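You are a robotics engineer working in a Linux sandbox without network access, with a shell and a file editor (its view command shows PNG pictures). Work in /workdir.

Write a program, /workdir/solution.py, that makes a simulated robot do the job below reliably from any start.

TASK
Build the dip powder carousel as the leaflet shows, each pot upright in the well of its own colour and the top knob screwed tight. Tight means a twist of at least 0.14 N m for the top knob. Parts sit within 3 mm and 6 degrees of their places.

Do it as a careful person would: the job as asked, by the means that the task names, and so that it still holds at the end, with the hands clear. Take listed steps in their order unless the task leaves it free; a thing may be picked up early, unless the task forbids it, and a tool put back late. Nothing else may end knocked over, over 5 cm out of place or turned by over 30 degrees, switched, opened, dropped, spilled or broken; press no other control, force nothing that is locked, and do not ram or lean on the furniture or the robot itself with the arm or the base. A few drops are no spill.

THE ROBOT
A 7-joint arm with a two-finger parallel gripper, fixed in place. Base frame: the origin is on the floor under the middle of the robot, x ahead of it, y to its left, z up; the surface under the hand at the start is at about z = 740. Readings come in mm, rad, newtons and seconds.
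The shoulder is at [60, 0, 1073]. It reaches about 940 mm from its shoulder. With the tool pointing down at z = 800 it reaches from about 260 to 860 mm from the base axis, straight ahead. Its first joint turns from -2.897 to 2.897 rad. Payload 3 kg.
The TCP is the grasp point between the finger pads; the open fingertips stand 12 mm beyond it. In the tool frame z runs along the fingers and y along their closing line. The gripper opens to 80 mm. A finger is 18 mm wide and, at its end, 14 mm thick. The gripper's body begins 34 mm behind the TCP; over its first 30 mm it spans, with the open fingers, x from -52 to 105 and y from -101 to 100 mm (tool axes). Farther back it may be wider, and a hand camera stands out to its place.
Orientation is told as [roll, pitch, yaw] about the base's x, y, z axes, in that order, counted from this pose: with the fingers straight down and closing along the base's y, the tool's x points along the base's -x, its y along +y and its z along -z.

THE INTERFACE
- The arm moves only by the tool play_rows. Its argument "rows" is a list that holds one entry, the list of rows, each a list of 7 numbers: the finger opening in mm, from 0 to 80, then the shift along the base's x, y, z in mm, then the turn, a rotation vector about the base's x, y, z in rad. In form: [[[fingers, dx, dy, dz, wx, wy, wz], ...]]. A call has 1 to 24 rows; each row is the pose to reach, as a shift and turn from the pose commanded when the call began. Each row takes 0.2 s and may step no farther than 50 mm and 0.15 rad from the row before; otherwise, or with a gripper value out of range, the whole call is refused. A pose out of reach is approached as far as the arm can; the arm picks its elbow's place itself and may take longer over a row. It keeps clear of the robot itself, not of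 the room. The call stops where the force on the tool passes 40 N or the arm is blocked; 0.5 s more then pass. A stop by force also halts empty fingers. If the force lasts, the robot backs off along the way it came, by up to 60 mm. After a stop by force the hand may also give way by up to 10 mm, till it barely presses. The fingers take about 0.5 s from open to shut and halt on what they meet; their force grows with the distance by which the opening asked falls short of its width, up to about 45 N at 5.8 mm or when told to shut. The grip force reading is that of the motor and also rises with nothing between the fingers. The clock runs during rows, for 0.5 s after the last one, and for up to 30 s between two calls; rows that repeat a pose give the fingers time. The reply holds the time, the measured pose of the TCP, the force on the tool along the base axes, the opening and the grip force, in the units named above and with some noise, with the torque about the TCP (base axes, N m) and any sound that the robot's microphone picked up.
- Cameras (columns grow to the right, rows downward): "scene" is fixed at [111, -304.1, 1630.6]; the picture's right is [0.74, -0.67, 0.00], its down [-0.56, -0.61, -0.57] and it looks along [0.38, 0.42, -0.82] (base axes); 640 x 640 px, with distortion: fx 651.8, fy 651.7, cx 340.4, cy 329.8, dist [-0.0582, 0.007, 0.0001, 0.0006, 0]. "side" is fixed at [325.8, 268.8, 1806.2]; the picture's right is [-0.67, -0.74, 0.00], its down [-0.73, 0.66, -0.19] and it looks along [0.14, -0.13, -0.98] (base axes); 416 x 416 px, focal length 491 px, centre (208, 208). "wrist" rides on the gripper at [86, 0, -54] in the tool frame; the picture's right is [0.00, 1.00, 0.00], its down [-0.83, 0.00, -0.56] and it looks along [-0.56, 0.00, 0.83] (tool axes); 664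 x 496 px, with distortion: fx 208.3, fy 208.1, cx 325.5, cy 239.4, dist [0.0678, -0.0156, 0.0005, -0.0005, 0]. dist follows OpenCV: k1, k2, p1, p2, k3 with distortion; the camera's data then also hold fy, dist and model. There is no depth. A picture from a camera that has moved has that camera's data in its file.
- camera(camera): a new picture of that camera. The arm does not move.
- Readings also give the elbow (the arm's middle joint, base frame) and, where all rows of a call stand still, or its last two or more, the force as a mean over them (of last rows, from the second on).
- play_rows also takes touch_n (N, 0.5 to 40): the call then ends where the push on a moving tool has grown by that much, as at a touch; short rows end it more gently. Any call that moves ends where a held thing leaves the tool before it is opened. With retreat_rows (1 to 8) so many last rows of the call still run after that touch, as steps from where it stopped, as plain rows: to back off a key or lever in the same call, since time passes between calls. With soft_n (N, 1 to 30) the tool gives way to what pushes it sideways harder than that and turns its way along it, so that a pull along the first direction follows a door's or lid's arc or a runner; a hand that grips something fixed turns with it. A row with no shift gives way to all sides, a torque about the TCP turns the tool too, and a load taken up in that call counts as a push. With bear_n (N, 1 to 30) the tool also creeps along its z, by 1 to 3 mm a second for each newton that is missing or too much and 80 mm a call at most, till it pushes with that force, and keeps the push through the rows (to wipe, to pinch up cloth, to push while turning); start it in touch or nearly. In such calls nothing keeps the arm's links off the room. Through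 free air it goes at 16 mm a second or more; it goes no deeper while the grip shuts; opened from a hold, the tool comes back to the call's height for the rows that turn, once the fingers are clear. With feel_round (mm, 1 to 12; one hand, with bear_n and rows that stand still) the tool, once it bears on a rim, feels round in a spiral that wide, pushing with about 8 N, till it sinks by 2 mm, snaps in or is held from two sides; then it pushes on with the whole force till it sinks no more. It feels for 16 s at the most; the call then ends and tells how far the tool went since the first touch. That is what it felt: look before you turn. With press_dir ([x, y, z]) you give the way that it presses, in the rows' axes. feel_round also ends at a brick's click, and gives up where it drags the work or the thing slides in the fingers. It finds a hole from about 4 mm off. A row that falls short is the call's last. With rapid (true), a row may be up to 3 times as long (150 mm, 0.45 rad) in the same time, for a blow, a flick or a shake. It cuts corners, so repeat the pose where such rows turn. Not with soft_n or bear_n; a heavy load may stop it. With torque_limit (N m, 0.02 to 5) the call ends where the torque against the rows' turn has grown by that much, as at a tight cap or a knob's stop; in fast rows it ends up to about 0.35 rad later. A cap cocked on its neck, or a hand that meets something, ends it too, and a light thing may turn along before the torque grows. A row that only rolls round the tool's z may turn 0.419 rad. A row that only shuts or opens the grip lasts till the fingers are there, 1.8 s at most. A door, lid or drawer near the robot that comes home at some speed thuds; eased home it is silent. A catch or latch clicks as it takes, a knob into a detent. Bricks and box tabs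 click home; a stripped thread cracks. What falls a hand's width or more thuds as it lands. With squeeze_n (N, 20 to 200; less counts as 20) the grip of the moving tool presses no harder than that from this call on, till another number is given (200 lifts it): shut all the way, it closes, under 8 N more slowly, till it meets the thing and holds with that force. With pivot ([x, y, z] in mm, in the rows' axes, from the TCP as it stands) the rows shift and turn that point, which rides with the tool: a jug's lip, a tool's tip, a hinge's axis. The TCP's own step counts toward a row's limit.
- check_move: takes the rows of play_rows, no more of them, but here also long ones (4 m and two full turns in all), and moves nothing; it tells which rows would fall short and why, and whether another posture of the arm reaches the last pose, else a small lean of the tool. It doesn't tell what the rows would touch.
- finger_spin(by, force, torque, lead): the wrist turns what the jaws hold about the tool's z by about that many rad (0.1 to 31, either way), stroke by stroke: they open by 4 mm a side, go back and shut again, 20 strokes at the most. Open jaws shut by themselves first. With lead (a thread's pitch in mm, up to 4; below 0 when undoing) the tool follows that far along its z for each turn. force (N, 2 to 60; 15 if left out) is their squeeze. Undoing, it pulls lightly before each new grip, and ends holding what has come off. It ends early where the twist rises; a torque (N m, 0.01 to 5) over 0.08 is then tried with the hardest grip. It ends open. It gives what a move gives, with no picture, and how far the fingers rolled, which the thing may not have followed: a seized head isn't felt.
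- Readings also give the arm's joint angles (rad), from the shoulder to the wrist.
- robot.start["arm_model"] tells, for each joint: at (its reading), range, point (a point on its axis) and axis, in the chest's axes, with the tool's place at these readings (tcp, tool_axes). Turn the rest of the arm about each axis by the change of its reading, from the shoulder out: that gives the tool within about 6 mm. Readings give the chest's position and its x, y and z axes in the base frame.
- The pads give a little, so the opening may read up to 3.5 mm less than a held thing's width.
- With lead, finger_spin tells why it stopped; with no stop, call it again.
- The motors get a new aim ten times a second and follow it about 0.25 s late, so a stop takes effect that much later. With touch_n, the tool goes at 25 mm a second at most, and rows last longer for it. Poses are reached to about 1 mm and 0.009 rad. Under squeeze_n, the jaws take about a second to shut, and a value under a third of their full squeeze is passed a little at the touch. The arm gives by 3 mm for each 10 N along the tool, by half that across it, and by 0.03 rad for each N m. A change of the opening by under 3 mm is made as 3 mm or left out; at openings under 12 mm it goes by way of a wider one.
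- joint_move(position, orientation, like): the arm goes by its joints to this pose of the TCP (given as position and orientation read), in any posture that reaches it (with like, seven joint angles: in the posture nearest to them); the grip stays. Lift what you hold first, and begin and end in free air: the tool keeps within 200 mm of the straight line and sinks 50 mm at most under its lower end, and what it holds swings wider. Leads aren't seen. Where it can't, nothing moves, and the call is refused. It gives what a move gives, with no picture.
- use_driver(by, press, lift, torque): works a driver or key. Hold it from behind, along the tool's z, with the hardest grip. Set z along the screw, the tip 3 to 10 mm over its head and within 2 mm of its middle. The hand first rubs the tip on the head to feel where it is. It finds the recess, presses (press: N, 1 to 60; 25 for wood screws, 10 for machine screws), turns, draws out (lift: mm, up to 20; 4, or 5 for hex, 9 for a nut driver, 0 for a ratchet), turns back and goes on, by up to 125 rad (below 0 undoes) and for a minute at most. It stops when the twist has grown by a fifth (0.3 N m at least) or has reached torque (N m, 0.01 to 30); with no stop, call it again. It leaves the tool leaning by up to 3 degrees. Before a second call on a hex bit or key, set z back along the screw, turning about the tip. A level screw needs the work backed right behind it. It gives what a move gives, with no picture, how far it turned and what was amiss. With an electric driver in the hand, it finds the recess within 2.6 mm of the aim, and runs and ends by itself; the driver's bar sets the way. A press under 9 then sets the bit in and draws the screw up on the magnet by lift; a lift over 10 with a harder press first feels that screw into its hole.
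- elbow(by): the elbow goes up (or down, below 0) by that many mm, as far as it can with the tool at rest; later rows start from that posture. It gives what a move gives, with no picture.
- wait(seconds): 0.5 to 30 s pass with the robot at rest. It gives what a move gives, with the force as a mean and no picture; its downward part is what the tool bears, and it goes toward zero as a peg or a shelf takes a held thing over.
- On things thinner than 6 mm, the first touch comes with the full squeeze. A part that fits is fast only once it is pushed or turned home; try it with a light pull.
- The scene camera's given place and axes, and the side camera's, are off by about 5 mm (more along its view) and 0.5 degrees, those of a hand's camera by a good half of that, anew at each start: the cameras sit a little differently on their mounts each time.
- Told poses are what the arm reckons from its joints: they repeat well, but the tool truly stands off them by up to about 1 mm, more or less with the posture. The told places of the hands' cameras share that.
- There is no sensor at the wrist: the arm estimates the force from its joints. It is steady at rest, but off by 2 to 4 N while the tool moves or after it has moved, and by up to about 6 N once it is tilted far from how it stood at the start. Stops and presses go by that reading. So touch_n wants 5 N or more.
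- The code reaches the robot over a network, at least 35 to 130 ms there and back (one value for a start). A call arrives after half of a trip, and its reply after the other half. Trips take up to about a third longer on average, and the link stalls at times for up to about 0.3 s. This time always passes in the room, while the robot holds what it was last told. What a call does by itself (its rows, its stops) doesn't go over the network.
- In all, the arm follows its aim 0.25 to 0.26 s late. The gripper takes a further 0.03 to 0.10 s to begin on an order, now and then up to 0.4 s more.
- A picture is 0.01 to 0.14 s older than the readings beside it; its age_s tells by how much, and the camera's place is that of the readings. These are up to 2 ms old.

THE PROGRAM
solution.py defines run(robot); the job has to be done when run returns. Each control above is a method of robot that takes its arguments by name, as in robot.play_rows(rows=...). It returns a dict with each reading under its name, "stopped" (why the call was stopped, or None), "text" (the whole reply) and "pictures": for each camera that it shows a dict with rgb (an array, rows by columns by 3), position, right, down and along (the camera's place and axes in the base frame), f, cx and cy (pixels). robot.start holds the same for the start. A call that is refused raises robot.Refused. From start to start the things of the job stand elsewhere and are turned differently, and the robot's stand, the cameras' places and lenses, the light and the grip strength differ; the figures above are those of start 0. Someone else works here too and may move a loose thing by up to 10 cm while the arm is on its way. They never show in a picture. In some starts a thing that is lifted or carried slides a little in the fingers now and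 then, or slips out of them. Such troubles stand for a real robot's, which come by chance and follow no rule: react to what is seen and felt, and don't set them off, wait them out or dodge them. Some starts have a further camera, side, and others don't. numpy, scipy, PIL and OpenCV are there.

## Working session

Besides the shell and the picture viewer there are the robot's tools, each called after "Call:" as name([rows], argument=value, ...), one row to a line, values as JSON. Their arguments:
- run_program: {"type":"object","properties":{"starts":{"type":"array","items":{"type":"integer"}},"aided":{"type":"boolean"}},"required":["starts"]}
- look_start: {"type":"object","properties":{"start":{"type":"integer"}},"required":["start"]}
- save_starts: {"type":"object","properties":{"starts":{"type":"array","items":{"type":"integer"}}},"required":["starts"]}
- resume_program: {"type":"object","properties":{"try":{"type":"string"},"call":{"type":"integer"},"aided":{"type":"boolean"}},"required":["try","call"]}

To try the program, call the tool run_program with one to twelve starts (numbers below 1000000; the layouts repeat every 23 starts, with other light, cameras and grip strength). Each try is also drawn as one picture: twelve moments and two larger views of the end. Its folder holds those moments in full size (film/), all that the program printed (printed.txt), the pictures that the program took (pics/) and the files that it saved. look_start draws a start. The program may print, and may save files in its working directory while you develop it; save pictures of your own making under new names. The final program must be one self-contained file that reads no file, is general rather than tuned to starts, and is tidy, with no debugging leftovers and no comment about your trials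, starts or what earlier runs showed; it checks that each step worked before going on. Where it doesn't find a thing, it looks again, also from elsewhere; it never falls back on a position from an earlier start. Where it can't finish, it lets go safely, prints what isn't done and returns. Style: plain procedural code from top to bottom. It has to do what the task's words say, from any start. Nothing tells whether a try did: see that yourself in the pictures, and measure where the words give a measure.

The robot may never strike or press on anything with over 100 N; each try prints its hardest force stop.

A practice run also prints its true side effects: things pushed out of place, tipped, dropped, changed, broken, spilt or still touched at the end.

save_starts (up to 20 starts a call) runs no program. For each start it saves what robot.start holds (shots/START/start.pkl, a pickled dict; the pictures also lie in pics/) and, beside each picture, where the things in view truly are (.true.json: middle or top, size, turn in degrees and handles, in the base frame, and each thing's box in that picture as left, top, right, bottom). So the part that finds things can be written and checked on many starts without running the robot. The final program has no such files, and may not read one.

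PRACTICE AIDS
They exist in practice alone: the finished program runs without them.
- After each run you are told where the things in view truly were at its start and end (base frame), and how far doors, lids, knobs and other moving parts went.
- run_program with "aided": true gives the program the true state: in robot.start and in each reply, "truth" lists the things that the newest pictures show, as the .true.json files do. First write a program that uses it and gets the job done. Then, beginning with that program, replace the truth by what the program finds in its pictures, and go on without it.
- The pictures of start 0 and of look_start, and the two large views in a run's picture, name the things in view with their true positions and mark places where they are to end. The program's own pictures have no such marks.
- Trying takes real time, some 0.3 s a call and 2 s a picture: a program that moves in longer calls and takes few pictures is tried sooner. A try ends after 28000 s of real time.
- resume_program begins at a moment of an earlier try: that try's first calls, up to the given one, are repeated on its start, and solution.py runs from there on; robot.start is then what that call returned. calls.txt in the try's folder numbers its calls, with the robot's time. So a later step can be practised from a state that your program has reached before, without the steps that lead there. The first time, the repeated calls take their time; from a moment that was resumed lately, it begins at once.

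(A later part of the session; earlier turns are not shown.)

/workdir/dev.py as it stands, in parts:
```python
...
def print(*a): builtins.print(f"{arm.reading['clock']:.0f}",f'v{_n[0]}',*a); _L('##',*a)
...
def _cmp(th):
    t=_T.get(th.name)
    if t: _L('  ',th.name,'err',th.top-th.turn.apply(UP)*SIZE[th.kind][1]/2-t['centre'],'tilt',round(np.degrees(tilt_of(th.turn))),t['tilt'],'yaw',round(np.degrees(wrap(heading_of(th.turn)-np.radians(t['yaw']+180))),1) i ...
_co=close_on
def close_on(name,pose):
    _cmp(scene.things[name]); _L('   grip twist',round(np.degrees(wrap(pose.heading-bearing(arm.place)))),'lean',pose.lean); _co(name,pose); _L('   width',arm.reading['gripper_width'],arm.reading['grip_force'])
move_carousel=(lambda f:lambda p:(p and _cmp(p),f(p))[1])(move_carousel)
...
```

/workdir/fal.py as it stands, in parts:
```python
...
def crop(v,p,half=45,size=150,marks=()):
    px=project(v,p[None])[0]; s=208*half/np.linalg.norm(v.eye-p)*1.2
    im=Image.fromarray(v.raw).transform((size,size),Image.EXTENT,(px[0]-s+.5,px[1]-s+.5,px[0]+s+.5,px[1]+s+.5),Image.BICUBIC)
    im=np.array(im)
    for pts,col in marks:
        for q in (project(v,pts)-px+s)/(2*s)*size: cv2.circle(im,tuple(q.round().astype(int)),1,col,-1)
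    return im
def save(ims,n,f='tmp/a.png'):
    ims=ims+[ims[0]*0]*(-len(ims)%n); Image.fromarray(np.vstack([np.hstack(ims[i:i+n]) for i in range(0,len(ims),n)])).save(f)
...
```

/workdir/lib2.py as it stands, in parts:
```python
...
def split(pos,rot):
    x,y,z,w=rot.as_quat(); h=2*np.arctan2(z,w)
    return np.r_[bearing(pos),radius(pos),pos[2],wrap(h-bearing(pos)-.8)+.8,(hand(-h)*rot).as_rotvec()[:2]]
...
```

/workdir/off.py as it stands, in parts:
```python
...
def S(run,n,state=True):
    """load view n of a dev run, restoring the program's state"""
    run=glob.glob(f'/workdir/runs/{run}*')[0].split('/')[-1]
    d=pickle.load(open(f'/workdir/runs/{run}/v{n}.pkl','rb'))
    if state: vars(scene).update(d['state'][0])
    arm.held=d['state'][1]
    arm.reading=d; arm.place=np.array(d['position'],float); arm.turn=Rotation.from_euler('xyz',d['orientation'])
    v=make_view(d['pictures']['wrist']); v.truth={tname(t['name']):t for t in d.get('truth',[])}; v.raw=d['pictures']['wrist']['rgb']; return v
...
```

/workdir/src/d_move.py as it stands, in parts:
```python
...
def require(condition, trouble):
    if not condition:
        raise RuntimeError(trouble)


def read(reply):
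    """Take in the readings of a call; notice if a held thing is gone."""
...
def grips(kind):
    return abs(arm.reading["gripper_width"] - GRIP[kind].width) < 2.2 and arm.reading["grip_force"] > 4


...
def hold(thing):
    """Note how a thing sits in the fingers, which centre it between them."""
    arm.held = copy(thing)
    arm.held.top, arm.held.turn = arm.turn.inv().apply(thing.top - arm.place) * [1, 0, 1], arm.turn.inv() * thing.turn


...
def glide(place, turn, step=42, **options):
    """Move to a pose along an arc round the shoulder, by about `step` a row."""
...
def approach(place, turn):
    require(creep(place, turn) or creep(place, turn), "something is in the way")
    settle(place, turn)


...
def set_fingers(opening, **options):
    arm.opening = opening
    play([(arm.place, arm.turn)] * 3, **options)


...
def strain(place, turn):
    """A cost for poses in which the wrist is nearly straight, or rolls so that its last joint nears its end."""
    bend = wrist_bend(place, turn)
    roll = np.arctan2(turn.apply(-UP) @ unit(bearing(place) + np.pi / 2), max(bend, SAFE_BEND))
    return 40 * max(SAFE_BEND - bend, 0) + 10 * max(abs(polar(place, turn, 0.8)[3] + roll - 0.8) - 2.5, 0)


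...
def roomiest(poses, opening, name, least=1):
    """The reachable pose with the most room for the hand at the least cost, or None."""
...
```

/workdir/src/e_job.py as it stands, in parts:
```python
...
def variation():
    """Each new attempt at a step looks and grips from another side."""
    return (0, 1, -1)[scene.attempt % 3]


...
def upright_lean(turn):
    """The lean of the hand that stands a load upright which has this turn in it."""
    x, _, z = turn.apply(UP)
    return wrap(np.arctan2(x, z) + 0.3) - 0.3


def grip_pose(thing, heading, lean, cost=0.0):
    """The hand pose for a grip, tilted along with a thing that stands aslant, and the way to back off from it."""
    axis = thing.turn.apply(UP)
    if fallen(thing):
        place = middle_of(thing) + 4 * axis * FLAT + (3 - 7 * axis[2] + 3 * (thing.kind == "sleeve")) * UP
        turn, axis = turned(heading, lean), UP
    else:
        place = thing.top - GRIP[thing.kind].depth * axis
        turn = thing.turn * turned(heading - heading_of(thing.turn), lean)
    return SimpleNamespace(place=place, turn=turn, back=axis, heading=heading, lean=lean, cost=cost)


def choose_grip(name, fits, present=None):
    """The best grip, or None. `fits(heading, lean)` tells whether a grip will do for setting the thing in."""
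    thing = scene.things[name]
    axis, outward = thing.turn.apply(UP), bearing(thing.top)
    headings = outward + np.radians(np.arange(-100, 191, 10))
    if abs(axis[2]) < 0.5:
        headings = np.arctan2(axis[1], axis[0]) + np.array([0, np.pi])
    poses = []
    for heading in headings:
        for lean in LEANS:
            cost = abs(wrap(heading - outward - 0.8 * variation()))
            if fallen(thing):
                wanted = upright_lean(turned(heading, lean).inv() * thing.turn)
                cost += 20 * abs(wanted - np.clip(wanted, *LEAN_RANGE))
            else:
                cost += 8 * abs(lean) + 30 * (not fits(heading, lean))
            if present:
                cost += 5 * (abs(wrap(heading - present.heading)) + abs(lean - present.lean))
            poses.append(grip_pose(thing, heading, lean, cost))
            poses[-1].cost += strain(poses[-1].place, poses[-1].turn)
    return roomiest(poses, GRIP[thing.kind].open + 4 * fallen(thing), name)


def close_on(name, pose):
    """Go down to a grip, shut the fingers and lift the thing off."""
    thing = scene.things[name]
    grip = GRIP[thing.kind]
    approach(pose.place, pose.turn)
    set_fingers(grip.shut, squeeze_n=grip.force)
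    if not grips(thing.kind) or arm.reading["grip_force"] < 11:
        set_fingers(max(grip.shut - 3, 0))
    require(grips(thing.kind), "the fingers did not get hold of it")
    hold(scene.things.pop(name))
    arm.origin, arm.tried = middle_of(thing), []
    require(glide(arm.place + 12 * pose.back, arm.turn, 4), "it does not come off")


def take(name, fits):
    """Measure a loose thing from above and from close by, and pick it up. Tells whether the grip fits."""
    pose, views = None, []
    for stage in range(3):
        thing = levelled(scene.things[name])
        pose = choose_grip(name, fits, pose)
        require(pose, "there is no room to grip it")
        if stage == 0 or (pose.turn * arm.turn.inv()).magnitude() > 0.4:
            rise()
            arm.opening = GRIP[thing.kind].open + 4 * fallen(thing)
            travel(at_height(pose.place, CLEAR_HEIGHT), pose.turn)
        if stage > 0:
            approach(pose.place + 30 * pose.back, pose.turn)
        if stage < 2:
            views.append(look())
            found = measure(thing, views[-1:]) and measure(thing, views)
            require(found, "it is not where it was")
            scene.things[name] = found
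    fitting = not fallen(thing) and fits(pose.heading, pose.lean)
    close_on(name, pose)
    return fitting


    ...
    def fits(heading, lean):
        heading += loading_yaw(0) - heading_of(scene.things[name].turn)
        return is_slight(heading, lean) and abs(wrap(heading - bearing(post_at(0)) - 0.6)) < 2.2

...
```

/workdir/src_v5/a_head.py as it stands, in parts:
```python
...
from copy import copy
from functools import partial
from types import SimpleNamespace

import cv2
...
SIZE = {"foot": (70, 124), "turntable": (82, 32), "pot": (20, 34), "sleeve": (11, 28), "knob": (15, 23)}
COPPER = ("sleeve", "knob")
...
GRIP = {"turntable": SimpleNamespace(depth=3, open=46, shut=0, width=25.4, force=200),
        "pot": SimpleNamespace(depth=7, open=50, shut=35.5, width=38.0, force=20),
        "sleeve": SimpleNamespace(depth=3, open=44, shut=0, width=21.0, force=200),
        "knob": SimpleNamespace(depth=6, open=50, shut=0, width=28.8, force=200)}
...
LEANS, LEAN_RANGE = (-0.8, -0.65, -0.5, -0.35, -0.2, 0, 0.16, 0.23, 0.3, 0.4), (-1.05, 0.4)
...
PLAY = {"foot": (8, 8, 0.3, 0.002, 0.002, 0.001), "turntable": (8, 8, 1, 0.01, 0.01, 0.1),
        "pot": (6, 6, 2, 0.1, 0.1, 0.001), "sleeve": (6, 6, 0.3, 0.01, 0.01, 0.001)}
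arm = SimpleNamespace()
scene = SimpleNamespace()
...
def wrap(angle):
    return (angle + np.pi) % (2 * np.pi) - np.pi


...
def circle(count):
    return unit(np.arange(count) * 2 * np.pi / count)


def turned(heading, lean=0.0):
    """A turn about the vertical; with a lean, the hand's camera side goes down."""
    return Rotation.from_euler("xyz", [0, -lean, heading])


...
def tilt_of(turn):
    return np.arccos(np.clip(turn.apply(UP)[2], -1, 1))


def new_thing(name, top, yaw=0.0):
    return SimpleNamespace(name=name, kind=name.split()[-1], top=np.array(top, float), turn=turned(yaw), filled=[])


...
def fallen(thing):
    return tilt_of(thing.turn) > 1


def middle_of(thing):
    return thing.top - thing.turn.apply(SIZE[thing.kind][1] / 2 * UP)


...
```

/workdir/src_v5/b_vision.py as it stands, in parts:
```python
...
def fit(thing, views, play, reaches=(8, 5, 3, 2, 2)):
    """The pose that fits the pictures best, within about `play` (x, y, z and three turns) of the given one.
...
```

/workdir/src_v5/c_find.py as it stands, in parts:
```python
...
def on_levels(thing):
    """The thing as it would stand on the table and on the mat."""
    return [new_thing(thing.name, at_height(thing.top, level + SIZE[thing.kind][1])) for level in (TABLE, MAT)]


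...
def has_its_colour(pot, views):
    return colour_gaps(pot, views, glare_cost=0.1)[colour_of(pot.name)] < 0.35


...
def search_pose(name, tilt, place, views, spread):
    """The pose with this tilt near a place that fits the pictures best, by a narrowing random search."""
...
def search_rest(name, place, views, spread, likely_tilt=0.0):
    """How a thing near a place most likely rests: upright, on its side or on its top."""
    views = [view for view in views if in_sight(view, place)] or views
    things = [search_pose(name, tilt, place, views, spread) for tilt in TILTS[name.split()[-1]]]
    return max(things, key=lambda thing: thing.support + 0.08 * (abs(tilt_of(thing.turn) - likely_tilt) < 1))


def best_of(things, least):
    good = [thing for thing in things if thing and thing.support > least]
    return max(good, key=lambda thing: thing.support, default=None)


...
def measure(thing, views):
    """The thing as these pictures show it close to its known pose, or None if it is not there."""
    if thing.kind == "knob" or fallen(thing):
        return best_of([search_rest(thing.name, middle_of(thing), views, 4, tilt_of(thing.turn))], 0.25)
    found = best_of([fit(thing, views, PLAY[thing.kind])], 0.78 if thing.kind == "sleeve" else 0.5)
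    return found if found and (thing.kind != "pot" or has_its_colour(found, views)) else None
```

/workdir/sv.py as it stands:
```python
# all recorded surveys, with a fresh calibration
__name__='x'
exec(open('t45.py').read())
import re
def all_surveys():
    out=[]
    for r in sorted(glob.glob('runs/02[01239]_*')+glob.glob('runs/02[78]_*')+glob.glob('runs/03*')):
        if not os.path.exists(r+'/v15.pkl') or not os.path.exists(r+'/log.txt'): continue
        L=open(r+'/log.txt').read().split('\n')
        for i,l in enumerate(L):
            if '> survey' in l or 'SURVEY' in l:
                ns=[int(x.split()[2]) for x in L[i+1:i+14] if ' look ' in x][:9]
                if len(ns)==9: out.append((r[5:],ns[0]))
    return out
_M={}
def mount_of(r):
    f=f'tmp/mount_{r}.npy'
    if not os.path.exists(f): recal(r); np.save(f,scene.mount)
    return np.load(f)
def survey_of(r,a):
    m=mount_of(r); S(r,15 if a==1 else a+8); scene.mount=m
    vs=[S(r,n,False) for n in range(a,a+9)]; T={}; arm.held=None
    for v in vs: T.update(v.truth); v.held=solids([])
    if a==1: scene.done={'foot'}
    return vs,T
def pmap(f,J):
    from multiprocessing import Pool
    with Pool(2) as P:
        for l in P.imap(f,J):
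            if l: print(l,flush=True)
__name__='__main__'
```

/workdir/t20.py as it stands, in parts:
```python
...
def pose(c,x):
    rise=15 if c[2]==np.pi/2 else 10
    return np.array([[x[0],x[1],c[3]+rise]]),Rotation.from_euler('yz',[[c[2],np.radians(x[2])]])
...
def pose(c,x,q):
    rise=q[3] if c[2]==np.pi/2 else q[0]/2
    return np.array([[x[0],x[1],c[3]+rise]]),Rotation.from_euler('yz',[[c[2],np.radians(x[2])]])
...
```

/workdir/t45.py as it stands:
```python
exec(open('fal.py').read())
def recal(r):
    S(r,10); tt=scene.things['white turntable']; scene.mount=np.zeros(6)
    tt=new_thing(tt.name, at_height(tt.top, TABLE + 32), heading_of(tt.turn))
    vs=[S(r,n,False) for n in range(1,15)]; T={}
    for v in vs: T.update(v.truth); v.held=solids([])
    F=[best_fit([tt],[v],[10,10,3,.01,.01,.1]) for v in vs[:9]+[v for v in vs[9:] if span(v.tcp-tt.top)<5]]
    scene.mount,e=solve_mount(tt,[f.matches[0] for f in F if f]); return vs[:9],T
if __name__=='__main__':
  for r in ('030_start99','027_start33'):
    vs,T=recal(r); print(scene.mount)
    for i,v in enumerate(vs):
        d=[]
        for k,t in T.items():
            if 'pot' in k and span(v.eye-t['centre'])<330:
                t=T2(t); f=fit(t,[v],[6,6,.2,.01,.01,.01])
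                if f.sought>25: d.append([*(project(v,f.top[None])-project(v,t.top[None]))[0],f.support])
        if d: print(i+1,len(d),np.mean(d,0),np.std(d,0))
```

```bash
cd /workdir && cat src/c_find.py
```

```text
# ---------------------------------------------------------------- finding things

def ground(middle, half, step, height):
    """A level grid of points; rows run along x and columns along y."""
    ticks = np.arange(-half, half + 1, step)
    return np.stack(np.broadcast_arrays(middle[0] + ticks[:, None], middle[1] + ticks, height), -1)


def moved_by(image, offset):
    """The image as read `offset` cells farther on."""
    matrix = np.array([[1, 0, -offset[1]], [0, 1, -offset[0]]], np.float32)
    return cv2.warpAffine(image.astype(np.float32), matrix, image.shape[::-1], borderMode=cv2.BORDER_REPLICATE)


def band_mean(image, inner, outer):
    """The mean round each cell between two radii, given in cells."""
    radii = span(ground(UP, int(outer) + 1, 1, 0))
    kernel = ((radii >= inner) & (radii <= outer)).astype(np.float32)
    return cv2.filter2D(image.astype(np.float32), -1, kernel / kernel.sum())


def summits(score, grid, least, apart):
    """Places and scores of the local maxima, best first."""
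    tops = (score == maximum_filter(score, apart)) & (score > least)
    order = np.argsort(-score[tops])
    return list(zip(grid[tops][order], score[tops][order]))


def in_work_zone(points):
    return (span(points - SHOULDER) > 220) & (span(points - SHOULDER) < 960)


def pooled(views, grid, measure, blocks=()):
    """A measure of colour on a grid, averaged over the views that see each point, and their number."""
    seen = np.array([in_sight(view, grid, blocks) & (span(grid - view.eye) < 1.5 * (view.eye - grid)[..., 2])
                     for view in views])
    values = np.array([measure(*hues_at(view, grid)) for view in views])
    return (values * seen).sum(0) / np.maximum(seen.sum(0), 1), seen.sum(0)


def is_pale(rg, gb, light):
    return (abs(rg - 0.03) < 0.1) & (abs(gb - 0.03) < 0.13) & (light > -1.2)


def is_plum(rg, gb, light):
    return (abs(rg - 0.11) < 0.11) & (abs(gb + 0.13) < 0.13) & (light < -0.7)


def is_copper(rg, gb, light):
    return np.clip((rg - 0.75 * gb - 0.03) / 0.05, 0, 1) * (abs(gb - 0.21) < 0.15) * (rg < 0.45) * (light > -1.6)


def is_like(colour, rg, gb, light):
    wanted = hue(0.75 * np.array(COLOURS[colour]))
    return np.exp(-((rg - wanted[0]) / 0.25) ** 2 - ((gb - wanted[1]) / 0.25) ** 2 - ((light - wanted[2]) / 0.8) ** 2)


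def nearest(views, place):
    """The best pictures of a place; only one until the camera is calibrated, as several would disagree."""
    views = sorted(views, key=lambda view: span(view.eye - place) + 500 * ~in_sight(view, place))
    return views[:3 if scene.mount.any() else 1]


def best_fit(guesses, views, play):
    return best_of([fit(guess, nearest(views, guess.top), play) for guess in guesses], 0.5)


def find_foot(views, middle, half):
    grid = ground(middle, half, 4, TABLE + 10)
    share, _ = pooled(views, grid, is_plum)
    score = (band_mean(share, 0, 17) - band_mean(share, 19, 23)) * in_work_zone(grid)
    guesses = [new_thing("foot", place + 114 * UP) for place, _ in summits(score, grid, 0.15, 25)[:3]]
    return best_fit(guesses, views, [15, 15, 1, 0.005, 0.005, 0.005])


def find_turntable(model, views, middle, half):
    """Search for a turntable at the model's height by the six colours of its wells or their pots."""
    spots = []
    for colour in WELLS[model.name]:
        grid = ground(middle, half, 4, well(model, colour)[2] + 34 * (colour in model.filled))
        share, _ = pooled(views, grid, partial(is_like, colour))
        spots.append(band_mean(share, 0, 3) - band_mean(share, 5, 7))
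    yaws = np.arange(48) * np.pi / 24
    offsets = WELL_CIRCLE / 4 * unit(yaws[:, None] - np.arange(6) * np.pi / 3)
    scores = np.array([sum(map(moved_by, spots, row)) for row in offsets])
    guesses = []
    for place, score in summits(scores.max(0) * in_work_zone(grid), grid, 0.6, 9)[:3]:
        yaw = yaws[scores[:, np.all(grid == place, -1)].argmax()]
        guesses.append(new_thing(model.name, place * FLAT + model.top * UP, yaw))
        guesses[-1].filled = model.filled
    return best_fit(guesses, views, [15, 15, 6, 0.06, 0.06, 0.2])


def lid_places(view):
    """Where a picture shows a pale ring of a lid's size."""
    grid = ground(view.eye, int(1.3 * (view.eye[2] - TABLE)), 2, TABLE + 37)
    pale = np.log(sample(view, project(view, grid)).min(-1))
    falls = [np.maximum(moved_by(pale, 8.3 * out), moved_by(pale, 9.5 * out)) - moved_by(pale, 12.5 * out)
             for out in circle(12)]
    score = np.sort(falls, axis=0)[1:5].mean(0) * in_sight(view, grid) * in_work_zone(grid)
    return summits(score, grid, 0.1, 13)


def colour_gaps(pot, views, glare_cost=1.0):
    """How far the lid is from each of the colours, in the picture with the least glare on it."""
    tints = []
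    for view in views:
        disc, rim = (pot.top + pot.turn.apply(radius * circle(16)) for radius in (8, 18.2))
        if in_sight(view, rim).mean() > 0.7:
            disc, rim = (np.median(sample(view, project(view, points)), 0) for points in (disc, rim))
            tints.append(disc / rim.mean())
    if not tints:
        return dict.fromkeys(COLOURS, 9.0)
    tint = np.array(hue(min(tints, key=np.prod)))
    glares = np.array([0, 0.02, 0.05, 0.1, 0.2, 0.3, 0.45, 0.6])[:, None]
    gaps = {}
    for name, colour in COLOURS.items():
        shown = np.stack(hue(((1 - glares) * np.array(colour) ** 2.2 + glares) ** (1 / 2.2)), -1)
        gaps[name] = (np.linalg.norm((shown - tint) * [1, 1, 0.4], axis=1) + glare_cost * glares[:, 0]).min()
    return gaps


def on_levels(thing):
    """The thing as it would stand on the table and on the mat."""
    return [new_thing(thing.name, at_height(thing.top, level + SIZE[thing.kind][1])) for level in (TABLE, MAT)]


def pairs(costs, most):
    """The cheapest pairing of a table's rows with its columns, without the pairs that cost `most` or more."""
    chosen = linear_sum_assignment(np.minimum(np.array(costs, ndmin=2), most))
    return [(row, column) for row, column in zip(*chosen) if costs[row][column] < most]


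def find_pots(views, names):
    pots = []
    large = [thing for thing in scene.things.values() if thing.kind in ("turntable", "foot")]
    for place, _ in sorted(sum(map(lid_places, views), []), key=lambda summit: -summit[1])[:100]:
        if all(span(place - other.top) > (25 if other.kind == "pot" else 80) for other in pots + large):
            guess = new_thing("pot", place)
            if colour_gaps(guess, nearest(views, place))["white"] < 0.15:
                guess.name = "white pot"
            pot = best_fit(on_levels(guess), views, [8, 8, 4, 0.2, 0.2, 0.001])
            if pot and pot.support > 0.74 and abs(pot.top[2] - TABLE - 37) < 9:
                pots.append(pot)
    gaps = [[colour_gaps(pot, views)[colour_of(name)] for name in names] for pot in pots]
    for row, column in pairs(gaps, 0.45):
        pots[row].name = names[column]
        yield pots[row]


def has_its_colour(pot, views):
    return colour_gaps(pot, views, glare_cost=0.1)[colour_of(pot.name)] < 0.35


def lid_in_well(name, turntable):
    return well(turntable, colour_of(name)) + SIZE["pot"][1] * UP


def sits_in_well(name, turntable, views):
    top = lid_in_well(name, turntable)
    pot = fit(new_thing(name, top), views, [5, 5, 3, 0.15, 0.15, 0.001], (4, 3, 2, 2))
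    in_place = span(pot.top - top) < 4.6 and abs(pot.top[2] - top[2]) < 4.8 and tilt_of(pot.turn) < 0.12
    return in_place and pot.support > 0.68 and has_its_colour(pot, views)


def find_at_well(name, turntable, views):
    """The pot if it stands in its well or leans on the well's wall."""
    top = lid_in_well(name, turntable)
    guesses = [new_thing(name, top + offset) for offset in [0 * UP, *(9 * circle(6) + 4 * UP)]]
    pot = best_fit(guesses, views, [8, 8, 4, 0.2, 0.2, 0.001])
    return pot if pot and pot.support > 0.72 and -3 < pot.top[2] - top[2] < 12 and has_its_colour(pot, views) else None


def silhouette_steps(kind, middles, turns, view, blur):
    """How the hues change across the silhouettes of things in these poses, and the lengths of their pieces."""
    axes, (radii, heights) = turns.apply(UP)[:, None], np.transpose(PROFILE[kind])
    ray = view.eye - middles.mean(0)
    outs = Rotation.align_vectors([ray], [UP])[0].apply(circle(24))
    along = (outs * axes).sum(-1, keepdims=True)
    across = np.sqrt(1.001 - along ** 2)
    outermost = np.argmax(radii * across + heights * along, -1)[..., None]
    corners = middles[:, None] + heights[outermost] * axes + radii[outermost] * (outs - along * axes) / across
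    chords, gap = np.roll(corners, 1, 1) - corners, max(blur, np.linalg.norm(ray) / 130) * outs
    edge = np.array([corners + share * chords for share in (0.2, 0.5, 0.8)])
    steps = np.subtract(hues_at(view, edge - gap), hues_at(view, edge + gap))
    return steps, np.linalg.norm(np.cross(chords, ray), axis=-1)


def pot_likeness(name, middles, turns, view, blur):
    """How well pots in these poses agree with a picture, in their silhouettes and in their colour beside the lid's."""
    axes, spokes = turns.apply(UP)[:, None], np.einsum("nij,pj->npi", turns.as_matrix(), circle(12))
    rays = view.eye - middles[:, None]
    wanted = np.array(hue(np.array(COLOURS[colour_of(name)]))) * [1, 1, 0.4]

    def shown(radius, height):
        return np.stack(hues_at(view, middles[:, None] + radius * spokes + height * axes), -1)

    def match(white, tinted):
        step = (tinted - white) * [1, 1, 0.4]
        share = (step @ wanted / (wanted @ wanted + 1e-6)).clip(0.65, 1.15)
        error = np.linalg.norm(step - share[..., None] * wanted, axis=-1) / (0.1 + 0.15 * np.linalg.norm(wanted))
        return 1 / (1 + error ** 4 + (span(white - 0.03) / 0.2) ** 4 + np.exp(-6 * (white[..., 2] + 1.3)))

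    def facing(normals):
        return ((normals * rays).sum(-1) / np.linalg.norm(rays, axis=-1) - 0.15).clip(1e-6) * (normals[..., 2] > -0.3)

    lid, body, bottom = shown(20, 8.5), shown(19, 3), shown(16, -17)
    seam = np.tanh((np.minimum(lid, body) - shown(19.3, 5.6))[..., 2].clip(0) / 0.08)
    daylight = np.clip(bottom[..., 2].mean() - wanted[2] / 0.4, -0.9, -0.1) * UP
    parts = [(match(lid, body) * (1 + 0.3 * seam) + match(shown(20, 14.5), shown(19, -14.5)), facing(spokes), 2),
             (match(shown(18.3, 17), shown(14, 17)), 0.4 * facing(axes), 1),
             (match(daylight, bottom), 0.4 * facing(-axes), 1)]
    colours = sum((found * weight).mean(1) for found, weight, _ in parts) / sum(
        count * weight.mean(1) for _, weight, count in parts)
    steps, lengths = silhouette_steps("pot", middles, turns, view, blur)
    edges = np.tanh(np.einsum("c...,c->...", steps ** 2, [64, 64, 9])).mean(0)
    return colours * np.average(edges, 1, lengths) ** 2


def copper_likeness(name, middles, turns, view, blur):
    """How well sleeves or knobs in these poses agree with a picture, in their silhouettes and their dark bores."""
    axes, spokes = turns.apply(UP)[:, None], np.einsum("nij,pj->npi", turns.as_matrix(), circle(8))
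    (rg, gb, _), lengths = silhouette_steps(name, middles, turns, view, blur)
    score = np.average(np.tanh((rg - 0.3 * gb) / 0.08).mean(0), 1, lengths) - 0.15
    ray = view.eye - middles.mean(0)
    for end in (-1, 1):
        face = middles[:, None] + end * SIZE[name][1] / 2 * axes
        inner, outer = (hues_at(view, face + radius * spokes)[2] for radius in (1.5, 7))
        hole = (2 * (np.median(outer, 1).clip(max=-0.5) - inner.mean(1))).clip(0, 1)
        facing = (end * axes[:, 0] @ ray / np.linalg.norm(ray) - 0.25).clip(0)
        score += facing / 2 * (-hole if name == "knob" and end > 0 else hole - 0.5)
    return score


def search_pose(name, tilt, place, views, spread):
    """The pose with this tilt near a place that fits the pictures best, by a narrowing random search."""
    thing, random = new_thing(name, place), np.random.default_rng(0)
    radius, height = SIZE[thing.kind]
    rise = radius if np.sin(tilt) > 0.9 else height / 2
    likeness = copper_likeness if name in COPPER else pot_likeness
    poses = np.c_[np.tile(at_height(place, TABLE + 3 + rise), (24, 1)), np.arange(24) * np.pi / 12]
    for scale in 0.55 ** np.arange(6):
        poses = np.repeat(poses, 10, 0) + scale * random.normal(size=(240, 4)) * [spread, spread, 2, 0.3]
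        poses[:, 2] = poses[:, 2].clip(TABLE + rise, MAT + rise)
        poses[::10, 3] += np.pi
        turns = Rotation.from_euler("yz", np.c_[np.full(240, tilt), poses[:, 3]])
        blur = max(1.2, spread / 2 * scale)
        scores = np.mean([likeness(name, poses[:, :3], turns, view, blur) for view in views], 0)
        best = np.argsort(-scores)[:24]
        poses = poses[best]
    if tilt > 1:
        thing.turn = turns[best[0]]
    thing.top, thing.support = poses[0, :3] + thing.turn.apply(height / 2 * UP), scores.max()
    return thing


def search_rest(name, place, views, spread, likely_tilt=0.0):
    """How a thing near a place most likely rests: upright, on its side or on its top."""
    views = [view for view in views if in_sight(view, place)] or views
    things = [search_pose(name, tilt, place, views, spread) for tilt in TILTS[name.split()[-1]]]
    return max(things, key=lambda thing: thing.support + 0.08 * (abs(tilt_of(thing.turn) - likely_tilt) < 1))


def best_of(things, least):
    good = [thing for thing in things if thing and thing.support > least]
    return max(good, key=lambda thing: thing.support, default=None)


def paleness(rg, gb, light):
    return np.exp(light - abs(rg) - abs(gb))


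def find_fallen(name, views, middle, half):
    """Search for a pot that shows no lid from above, at spots of its colour and at pale ones."""
    grid = ground(middle, half, 4, TABLE + 38)
    free = in_work_zone(grid) & (off_leaflet(grid) > 15) & (free_radius(grid) > 6)
    pots = []
    for measure_colour, count in ((partial(is_like, colour_of(name)), 6), (paleness, 14)):
        share, seen = pooled(views, grid, measure_colour)
        score = (band_mean(share, 0, 2) - band_mean(share, 6, 9)) * free * (band_mean(seen > 0, 0, 9) > 0.99)
        for place, _ in summits(score, grid, 0.03, 9)[:count]:
            pots.append(search_rest(name, place, nearest(views, place), 9))
    return best_of([pot for pot in pots if free_radius(middle_of(pot)) > 4], 0.25)


def copper_places(views, middle, half):
    """Where the tops of small copper things show."""
    grid = ground(middle, half, 2, TABLE + 26)
    blocks = solids(scene.things.values()) + [0, 0, 2, 1, 12]
    share = pooled(views, grid, is_copper, blocks)[0] * (free_radius(grid) > 1)
    score = cv2.GaussianBlur(band_mean(share, 0, 6) - 1.3 * band_mean(share, 10, 14), (0, 0), 2)
    return [place for place, _ in summits(score * in_work_zone(grid) * (off_leaflet(grid) > 20), grid, 0.1, 15)[:4]]


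def find_copper(views, names, places):
    """Share out the places among the sleeve and the knob. An upright sleeve is then measured by its bore."""
    parts = [[search_rest(name, place, nearest(views, place), 4) for name in names] for place in places]
    for row, column in pairs([[-part.support for part in row] for row in parts], -0.3):
        part = parts[row][column]
        standing = part.name == "sleeve" and not fallen(part)
        yield standing and best_fit(on_levels(part), views, PLAY["sleeve"]) or part


def find_leaflet(views):
    """The middle of the leaflet's lower edge, and the direction in which it leans away."""
    middle = at_height(SHOULDER + [400, 200, 0], TABLE)
    grid = ground(middle, 800, 5, TABLE)
    share, _ = pooled(views, grid, is_pale, solids(scene.things.values()))
    best, leaflet = 0.3, None
    for angle in scene.middle + np.radians(np.arange(-70, 71, 2)):
        matrix = cv2.getRotationMatrix2D((160, 160), -np.degrees(angle), 1)
        paper = cv2.warpAffine(share.astype(np.float32), matrix, share.shape)
        strip, end = cv2.blur(paper, (int(LEAFLET_WIDTH / 5), 6)), cv2.blur(paper, (8, 6))
        score = moved_by(strip, (3, 0)) - moved_by(strip, (-3, 0))
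        score -= (moved_by(end, (3, 47)) + moved_by(end, (3, -47))) / 4
        score[(grid - middle)[..., 0] + (middle - SHOULDER) @ unit(angle) < 450] = 0
        if score.max() > best:
            cell = np.unravel_index(score.argmax(), score.shape)
            best = score.max()
            leaflet = SimpleNamespace(foot=middle + turned(angle).apply(grid[cell] - middle), away=unit(angle))
    return leaflet


def measure(thing, views):
    """The thing as these pictures show it close to its known pose, or None if it is not there."""
    if thing.kind == "knob" or fallen(thing):
        return best_of([search_rest(thing.name, middle_of(thing), views, 4, tilt_of(thing.turn))], 0.25)
    found = best_of([fit(thing, views, PLAY[thing.kind])], 0.78 if thing.kind == "sleeve" else 0.5)
    return found if found and (thing.kind != "pot" or has_its_colour(found, views)) else None
```

```bash
cd /workdir && export OMP_NUM_THREADS=1 && cat > t60.py <<'E'
exec(open('fal.py').read())
ims=[]
for r,n,name in (('035_start236',70,'sleeve'),('035_start236',81,'sleeve'),('035_start236',92,'sleeve'),('035_start236',49,'orange pot'),('035_start236',50,'orange pot'),('035_start243',44,'sleeve'),('035_start243',45,'sleeve'),('035_start243',56,'sleeve'),('035_start243',57,'sleeve'),('035_start243',68,'sleeve')):
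    v=S(r,n); t=scene.things[name]
    m=measure(t,[v])
    f=fit(t,[v],PLAY[t.kind]) if not fallen(t) else None
    print(r,n,name,t.top,round(tilt_of(t.turn),2),'->',m and (m.top,round(m.support,2)), f and (f.top,round(f.support,2)))
    ims.append(crop(v,middle_of(t),45,240,[(t.top+t.turn.apply(SIZE[t.kind][0]*circle(16)),(255,0,0))]))
save(ims,5)
E
python t60.py
```

```text
035_start236 70 sleeve [224.57 756.32 773.97] 0.0 -> None (array([225.21, 755.74, 774.  ]), np.float64(0.75))
035_start236 81 sleeve [224.74 756.17 774.01] 0.0 -> None (array([224.81, 755.66, 774.04]), np.float64(0.75))
035_start236 92 sleeve [224.43 756.39 774.17] 0.0 -> (array([224.59, 755.35, 774.21]), np.float64(0.81)) (array([224.59, 755.35, 774.21]), np.float64(0.81))
035_start236 49 orange pot [195.02 491.75 777.8 ] 0.2 -> (array([194.24, 492.31, 775.96]), np.float64(1.0)) (array([194.24, 492.31, 775.96]), np.float64(1.0))
035_start236 50 orange pot [194.24 492.31 775.96] 0.17 -> None (array([196.24, 489.84, 775.62]), np.float64(0.19))
035_start243 44 sleeve [727.75 369.83 751.03] 1.57 -> (array([755.06, 366.74, 751.29]), np.float64(0.74)) None
035_start243 45 sleeve [755.06 366.74 751.29] 1.57 -> (array([727.95, 371.02, 751.  ]), np.float64(0.85)) None
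035_start243 56 sleeve [ 444.65 -116.78  752.85] 1.57 -> (array([ 444.33, -117.45,  752.5 ]), np.float64(0.78)) None
035_start243 57 sleeve [ 444.33 -117.45  752.5 ] 1.57 -> (array([448.52, -88.55, 751.8 ]), np.float64(0.77)) None
035_start243 68 sleeve [ 449.33 -106.96  768.01] 0.0 -> (array([ 449.03, -107.28,  768.06]), np.float64(1.0)) (array([ 449.03, -107.28,  768.06]), np.float64(1.0))
```

View /workdir/tmp/a.png

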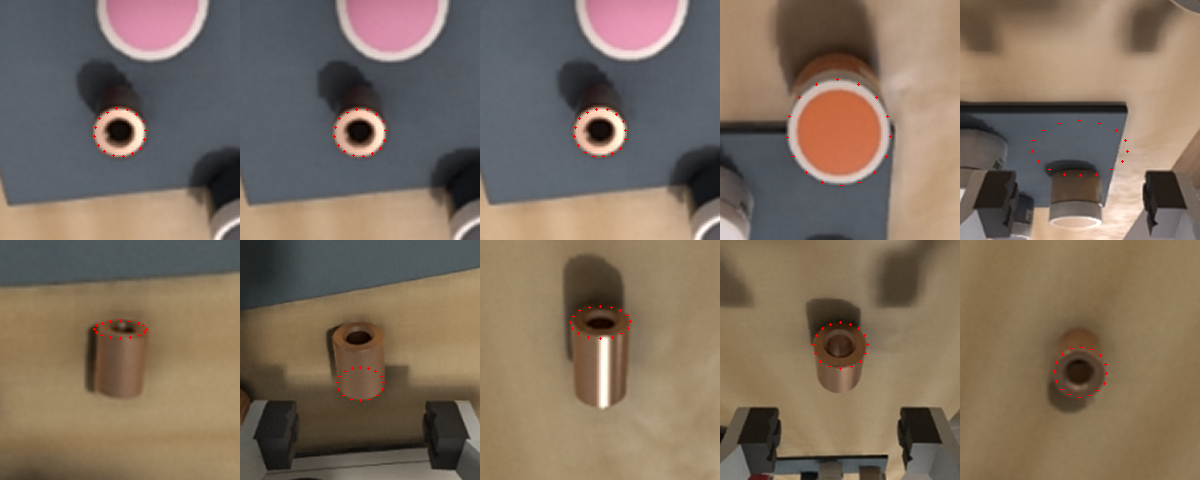

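```bash
cd /workdir && export OMP_NUM_THREADS=1 && cat > t61.py <<'E'
exec(open('sv.py').read())
J=[]
for r in sorted(glob.glob('runs/02[0-9]_*')+glob.glob('runs/03*')):
    if not os.path.exists(r+'/log.txt') or not os.path.exists(r+'/v15.pkl'): continue
    L=open(r+'/log.txt').read().split('\n')
    for i,l in enumerate(L):
        if '> fit_sleeve' in l:
            ns=[]
            for x in L[i+1:i+8]:
                if ' look ' in x: ns.append(int(x.split()[2]))
                if 'grip twist' in x or '##' in x: break
            if ns: J.append((r[5:],ns[:2]))
def job(j):
    r,ns=j; out=f'{r:14}'
    try:
        vs=[]
        for n in ns:
            v=S(r,n); t=scene.things['sleeve']; vs.append(v)
            f=fit(new_thing('sleeve',t.top) if not fallen(t) else on_levels(new_thing('sleeve',middle_of(t)))[0],[v],PLAY['sleeve'])
            u,l=[search_pose('sleeve',k,middle_of(t),[v],4).support for k in (0,np.pi/2)]
            out+=f" | v{n} {'L' if fallen(t) else 'U'} fit {f.support:.2f} up {u:.2f} ly {l:.2f}"
    except Exception as e: out+=' ERR '+repr(e)[:40]
    return out
pmap(job,J)
E
python t61.py
```

```text
020_start2     | v68 U fit 0.94 up 0.79 ly 0.54 | v69 U fit 0.97 up 0.87 ly 0.55
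020_start8     | v44 U fit 1.00 up 0.85 ly 0.57 | v45 U fit 1.00 up 0.88 ly 0.55
021_start10    | v44 U fit 1.00 up 0.85 ly 0.53 | v45 U fit 0.94 up 0.82 ly 0.52
021_start11    | v44 U fit 1.00 up 0.90 ly 0.47 | v45 U fit 0.97 up 0.81 ly 0.56
021_start3     | v44 U fit 0.91 up 0.82 ly 0.56 | v45 U fit 0.97 up 0.80 ly 0.50
021_start4     | v44 U fit 1.00 up 0.86 ly 0.53 | v45 U fit 0.94 up 0.74 ly 0.50
021_start5     | v56 U fit 1.00 up 0.84 ly 0.47 | v57 U fit 1.00 up 0.81 ly 0.53
021_start9     | v68 U fit 1.00 up 0.90 ly 0.61 | v69 U fit 0.97 up 0.89 ly 0.55
027_start23    | v56 U fit 0.97 up 0.88 ly 0.51 | v57 U fit 0.97 up 0.83 ly 0.53
027_start27    | v56 U fit 1.00 up 0.84 ly 0.54 | v57 U fit 1.00 up 0.82 ly 0.54
027_start33    | v80 U fit 1.00 up 0.79 ly 0.45 | v81 U fit 0.97 up 0.82 ly 0.49
029_start27    | v98 U fit 1.00 up 0.80 ly 0.50 | v99 U fit 1.00 up 0.88 ly 0.56
029_start9     | v97 U fit 1.00 up 0.95 ly 0.69 | v98 U fit 0.97 up 0.92 ly 0.59
034_start14    | v58 U fit 0.97 up 0.88 ly 0.52 | v59 U fit 1.00 up 0.85 ly 0.51
035_start230   | v44 U fit 1.00 up 0.83 ly 0.47 | v45 U fit 0.97 up 0.83 ly 0.52
035_start231   | v44 U fit 1.00 up 0.88 ly 0.58 | v45 U fit 0.94 up 0.84 ly 0.59
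035_start232   | v56 U fit 1.00 up 0.82 ly 0.49 | v57 U fit 1.00 up 0.87 ly 0.55
035_start233   | v44 U fit 1.00 up 0.86 ly 0.52 | v45 U fit 0.97 up 0.84 ly 0.52
035_start234   | v44 U fit 1.00 up 0.86 ly 0.58 | v45 U fit 1.00 up 0.88 ly 0.58
035_start235   | v44 U fit 0.94 up 0.86 ly 0.48 | v45 U fit 0.94 up 0.84 ly 0.52
035_start236   | v70 U fit 0.75 up 0.92 ly 0.70
035_start236   | v81 U fit 0.75 up 0.94 ly 0.68
035_start236   | v92 U fit 0.81 up 0.87 ly 0.68 | v93 U fit 1.00 up 0.93 ly 0.62
035_start237   | v44 U fit 1.00 up 0.84 ly 0.53 | v45 U fit 0.97 up 0.88 ly 0.56
035_start242   | v44 U fit 0.97 up 0.87 ly 0.52 | v45 U fit 0.97 up 0.83 ly 0.51
035_start243   | v44 L fit 0.72 up 0.45 ly 0.74 | v45 L fit 0.19 up 0.52 ly 0.85
035_start243   | v56 L fit 0.69 up 0.52 ly 0.78 | v57 L fit 0.41 up 0.36 ly 0.77
035_start243   | v68 U fit 1.00 up 0.86 ly 0.49 | v69 U fit 0.97 up 0.88 ly 0.55
035_start244   | v44 U fit 0.97 up 0.84 ly 0.51 | v45 U fit 1.00 up 0.87 ly 0.55
035_start245   | v56 U fit 0.97 up 0.86 ly 0.54 | v57 U fit 1.00 up 0.85 ly 0.50
035_start245   | v68 U fit 1.00 up 0.86 ly 0.48 | v69 U fit 0.94 up 0.88 ly 0.57
```

```bash
cd /workdir && python - <<'E'
p='src/c_find.py'; s=open(p).read()
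old=s[s.index('    if thing.kind == "knob" or fallen(thing):\n        return best_of([search_rest'):]
new='''    if thing.kind in COPPER or fallen(thing):
        found = search_rest(thing.name, middle_of(thing), views, 4, tilt_of(thing.turn))
        if found.support < (0.5 if thing.kind == "sleeve" else 0.25):
            return None
        if thing.kind == "knob" or fallen(thing) or fallen(found):
            return found
    found = best_of([fit(thing, views, PLAY[thing.kind])], 0.5)
    return found if found and (thing.kind != "pot" or has_its_colour(found, views)) else None
'''
s=s.replace(old,new); open(p,'w').write(s)
p='src/e_job.py'; s=open(p).read()
s=s.replace('''    return SimpleNamespace(place=place, turn=turn, back=axis, heading=heading, lean=lean, cost=cost)
''','''    return SimpleNamespace(thing=thing, place=place, turn=turn, back=axis, heading=heading, lean=lean, cost=cost)


def either_end_up(thing):
    """A sleeve that lies on its side may be stood on either end."""
    other = copy(thing)
    other.top, other.turn = 2 * middle_of(thing) - thing.top, thing.turn * turned(0, np.pi)
    return [thing, other] if thing.kind == "sleeve" and fallen(thing) else [thing]
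''')
old=s[s.index('    for heading in headings:\n        for lean in LEANS:'):s.index('    return roomiest(poses, GRIP[thing.kind].open + 4')]
new='''    for way, heading, lean in product(either_end_up(thing), headings, LEANS):
        cost = abs(wrap(heading - outward - 0.8 * variation()))
        if fallen(way):
            wanted = upright_lean(turned(heading, lean).inv() * way.turn)
            cost += 20 * abs(wanted - np.clip(wanted, *LEAN_RANGE))
        else:
            cost += 8 * abs(lean) + 30 * (not fits(heading, lean))
        if present:
            cost += 5 * (abs(wrap(heading - present.heading)) + abs(lean - present.lean))
        poses.append(grip_pose(way, heading, lean, cost))
        poses[-1].cost += strain(poses[-1].place, poses[-1].turn)
'''
s=s.replace(old,new)
old=s[s.index('def close_on('):s.index('def take(')]
new='''def close_on(pose):
    """Go down to a grip, shut the fingers and lift the thing off."""
    thing, grip = pose.thing, GRIP[pose.thing.kind]
    approach(pose.place, pose.turn)
    set_fingers(grip.shut, squeeze_n=grip.force)
    if not grips(thing.kind) or arm.reading["grip_force"] < 11:
        set_fingers(max(grip.shut - 3, 0))
    require(grips(thing.kind), "the fingers did not get hold of it")
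    hold(thing)
    del scene.things[thing.name]
    arm.origin, arm.tried = middle_of(thing), []
    require(glide(arm.place + 12 * pose.back, arm.turn, 4), "it does not come off")


'''
s=s.replace(old,new).replace("close_on(name, pose)","close_on(pose)")
open(p,'w').write(s)
p='src/a_head.py'; s=open(p).read()
s=s.replace("from functools import partial\n","from functools import partial\nfrom itertools import product\n"); open(p,'w').write(s)
p='dev.py'; s=open(p).read()
s=s.replace("def close_on(name,pose):\n    _cmp(scene.things[name]);","def close_on(pose):\n    _cmp(pose.thing);").replace("_co(name,pose)","_co(pose)"); open(p,'w').write(s)
E
grep -n "close_on" src/*.py dev.py inj*.py | cut -c1-150; cat inj3.py; sh mk.sh; python -c "import solution"
```

```text
src/e_job.py:171:def close_on(pose):
src/e_job.py:204:    close_on(pose)
src/e_job.py:455:        close_on(pose)
dev.py:49:_co=close_on
dev.py:50:def close_on(pose):

# ---- injected: sleeve and knob are laid over, pots are turned upside down; then they are stood up again
def _put(name,rng,lean):
    load=arm.held; poses=[]
    for k in range(250):
        spot=arm.origin+rng.normal(size=3)*110*FLAT
        if not(380<span(spot-SHOULDER)<740 and off_leaflet(spot)>110 and spot@scene.leaflet.away>scene.front and free_radius(spot)>32): continue
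        turn=turned(bearing(spot)+rng.uniform(-1.5,3.2),lean)
        x,y,top,_,height=solids([in_hand(load,0*UP,turn)])[0]
        place=at_height(spot,MAT+12)-[x,y,top-height]
        poses.append(SimpleNamespace(place=place,turn=turn,cost=strain(place,turn)+rng.uniform(0,3)))
    pose=roomiest(poses,56,None,4)
    if not pose: set_aside(); return
    carry(pose.place+25*UP,pose.turn); creep(pose.place,pose.turn,2); release(56); rise()
    travel(at_height(arm.place,960),turned(bearing(arm.place))); look()
    t=_T.get(name); print('LAID',name,t and (t['centre'],t['tilt']))
def _lay(name,rng):
    take(name,any_grip); _put(name,rng,-1.05)
def _invert(name,rng):
    global upright_lean
    ul=upright_lean
    upright_lean=lambda turn: ul(turn*Rotation.from_rotvec([0,np.pi,0]))
    try: take(name,any_grip); lean=np.clip(upright_lean(arm.held.turn),-1.05,0.4)
    finally: upright_lean=ul
    _put(name,rng,lean)
def run(robot):
    begin(robot); survey(); rng=np.random.default_rng(int(abs(scene.things['foot'].top[0]*10)))
    works('t',partial(fit_turntable,'white turntable')); check_turntable('white turntable')
    for name,inv in (('sleeve',0),('knob',0),(rng.choice(list(COLOURS)[:11])+' pot',1),('knob',1)):
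        scene.attempt=0
        if name not in scene.things: continue
        if not works(name,partial(_lay,name,rng)): works(name,free_hand)
        if inv:
            works(name,survey)
            if name in scene.things and fallen(scene.things[name]) and not works(name,partial(_invert,name,rng)): works(name,free_hand)
        for k in range(6):
            scene.attempt=k+1
            works(name,survey)
            t=scene.things.get(name); print('seen',name,t and (t.top,round(tilt_of(t.turn),2),round(t.support,2)))
            if not t: continue
            ok=works(name,partial(fetch,name))
            works(name,free_hand)
            if ok: print('UPRIGHT',name); look(); break
    works(name,survey)
```

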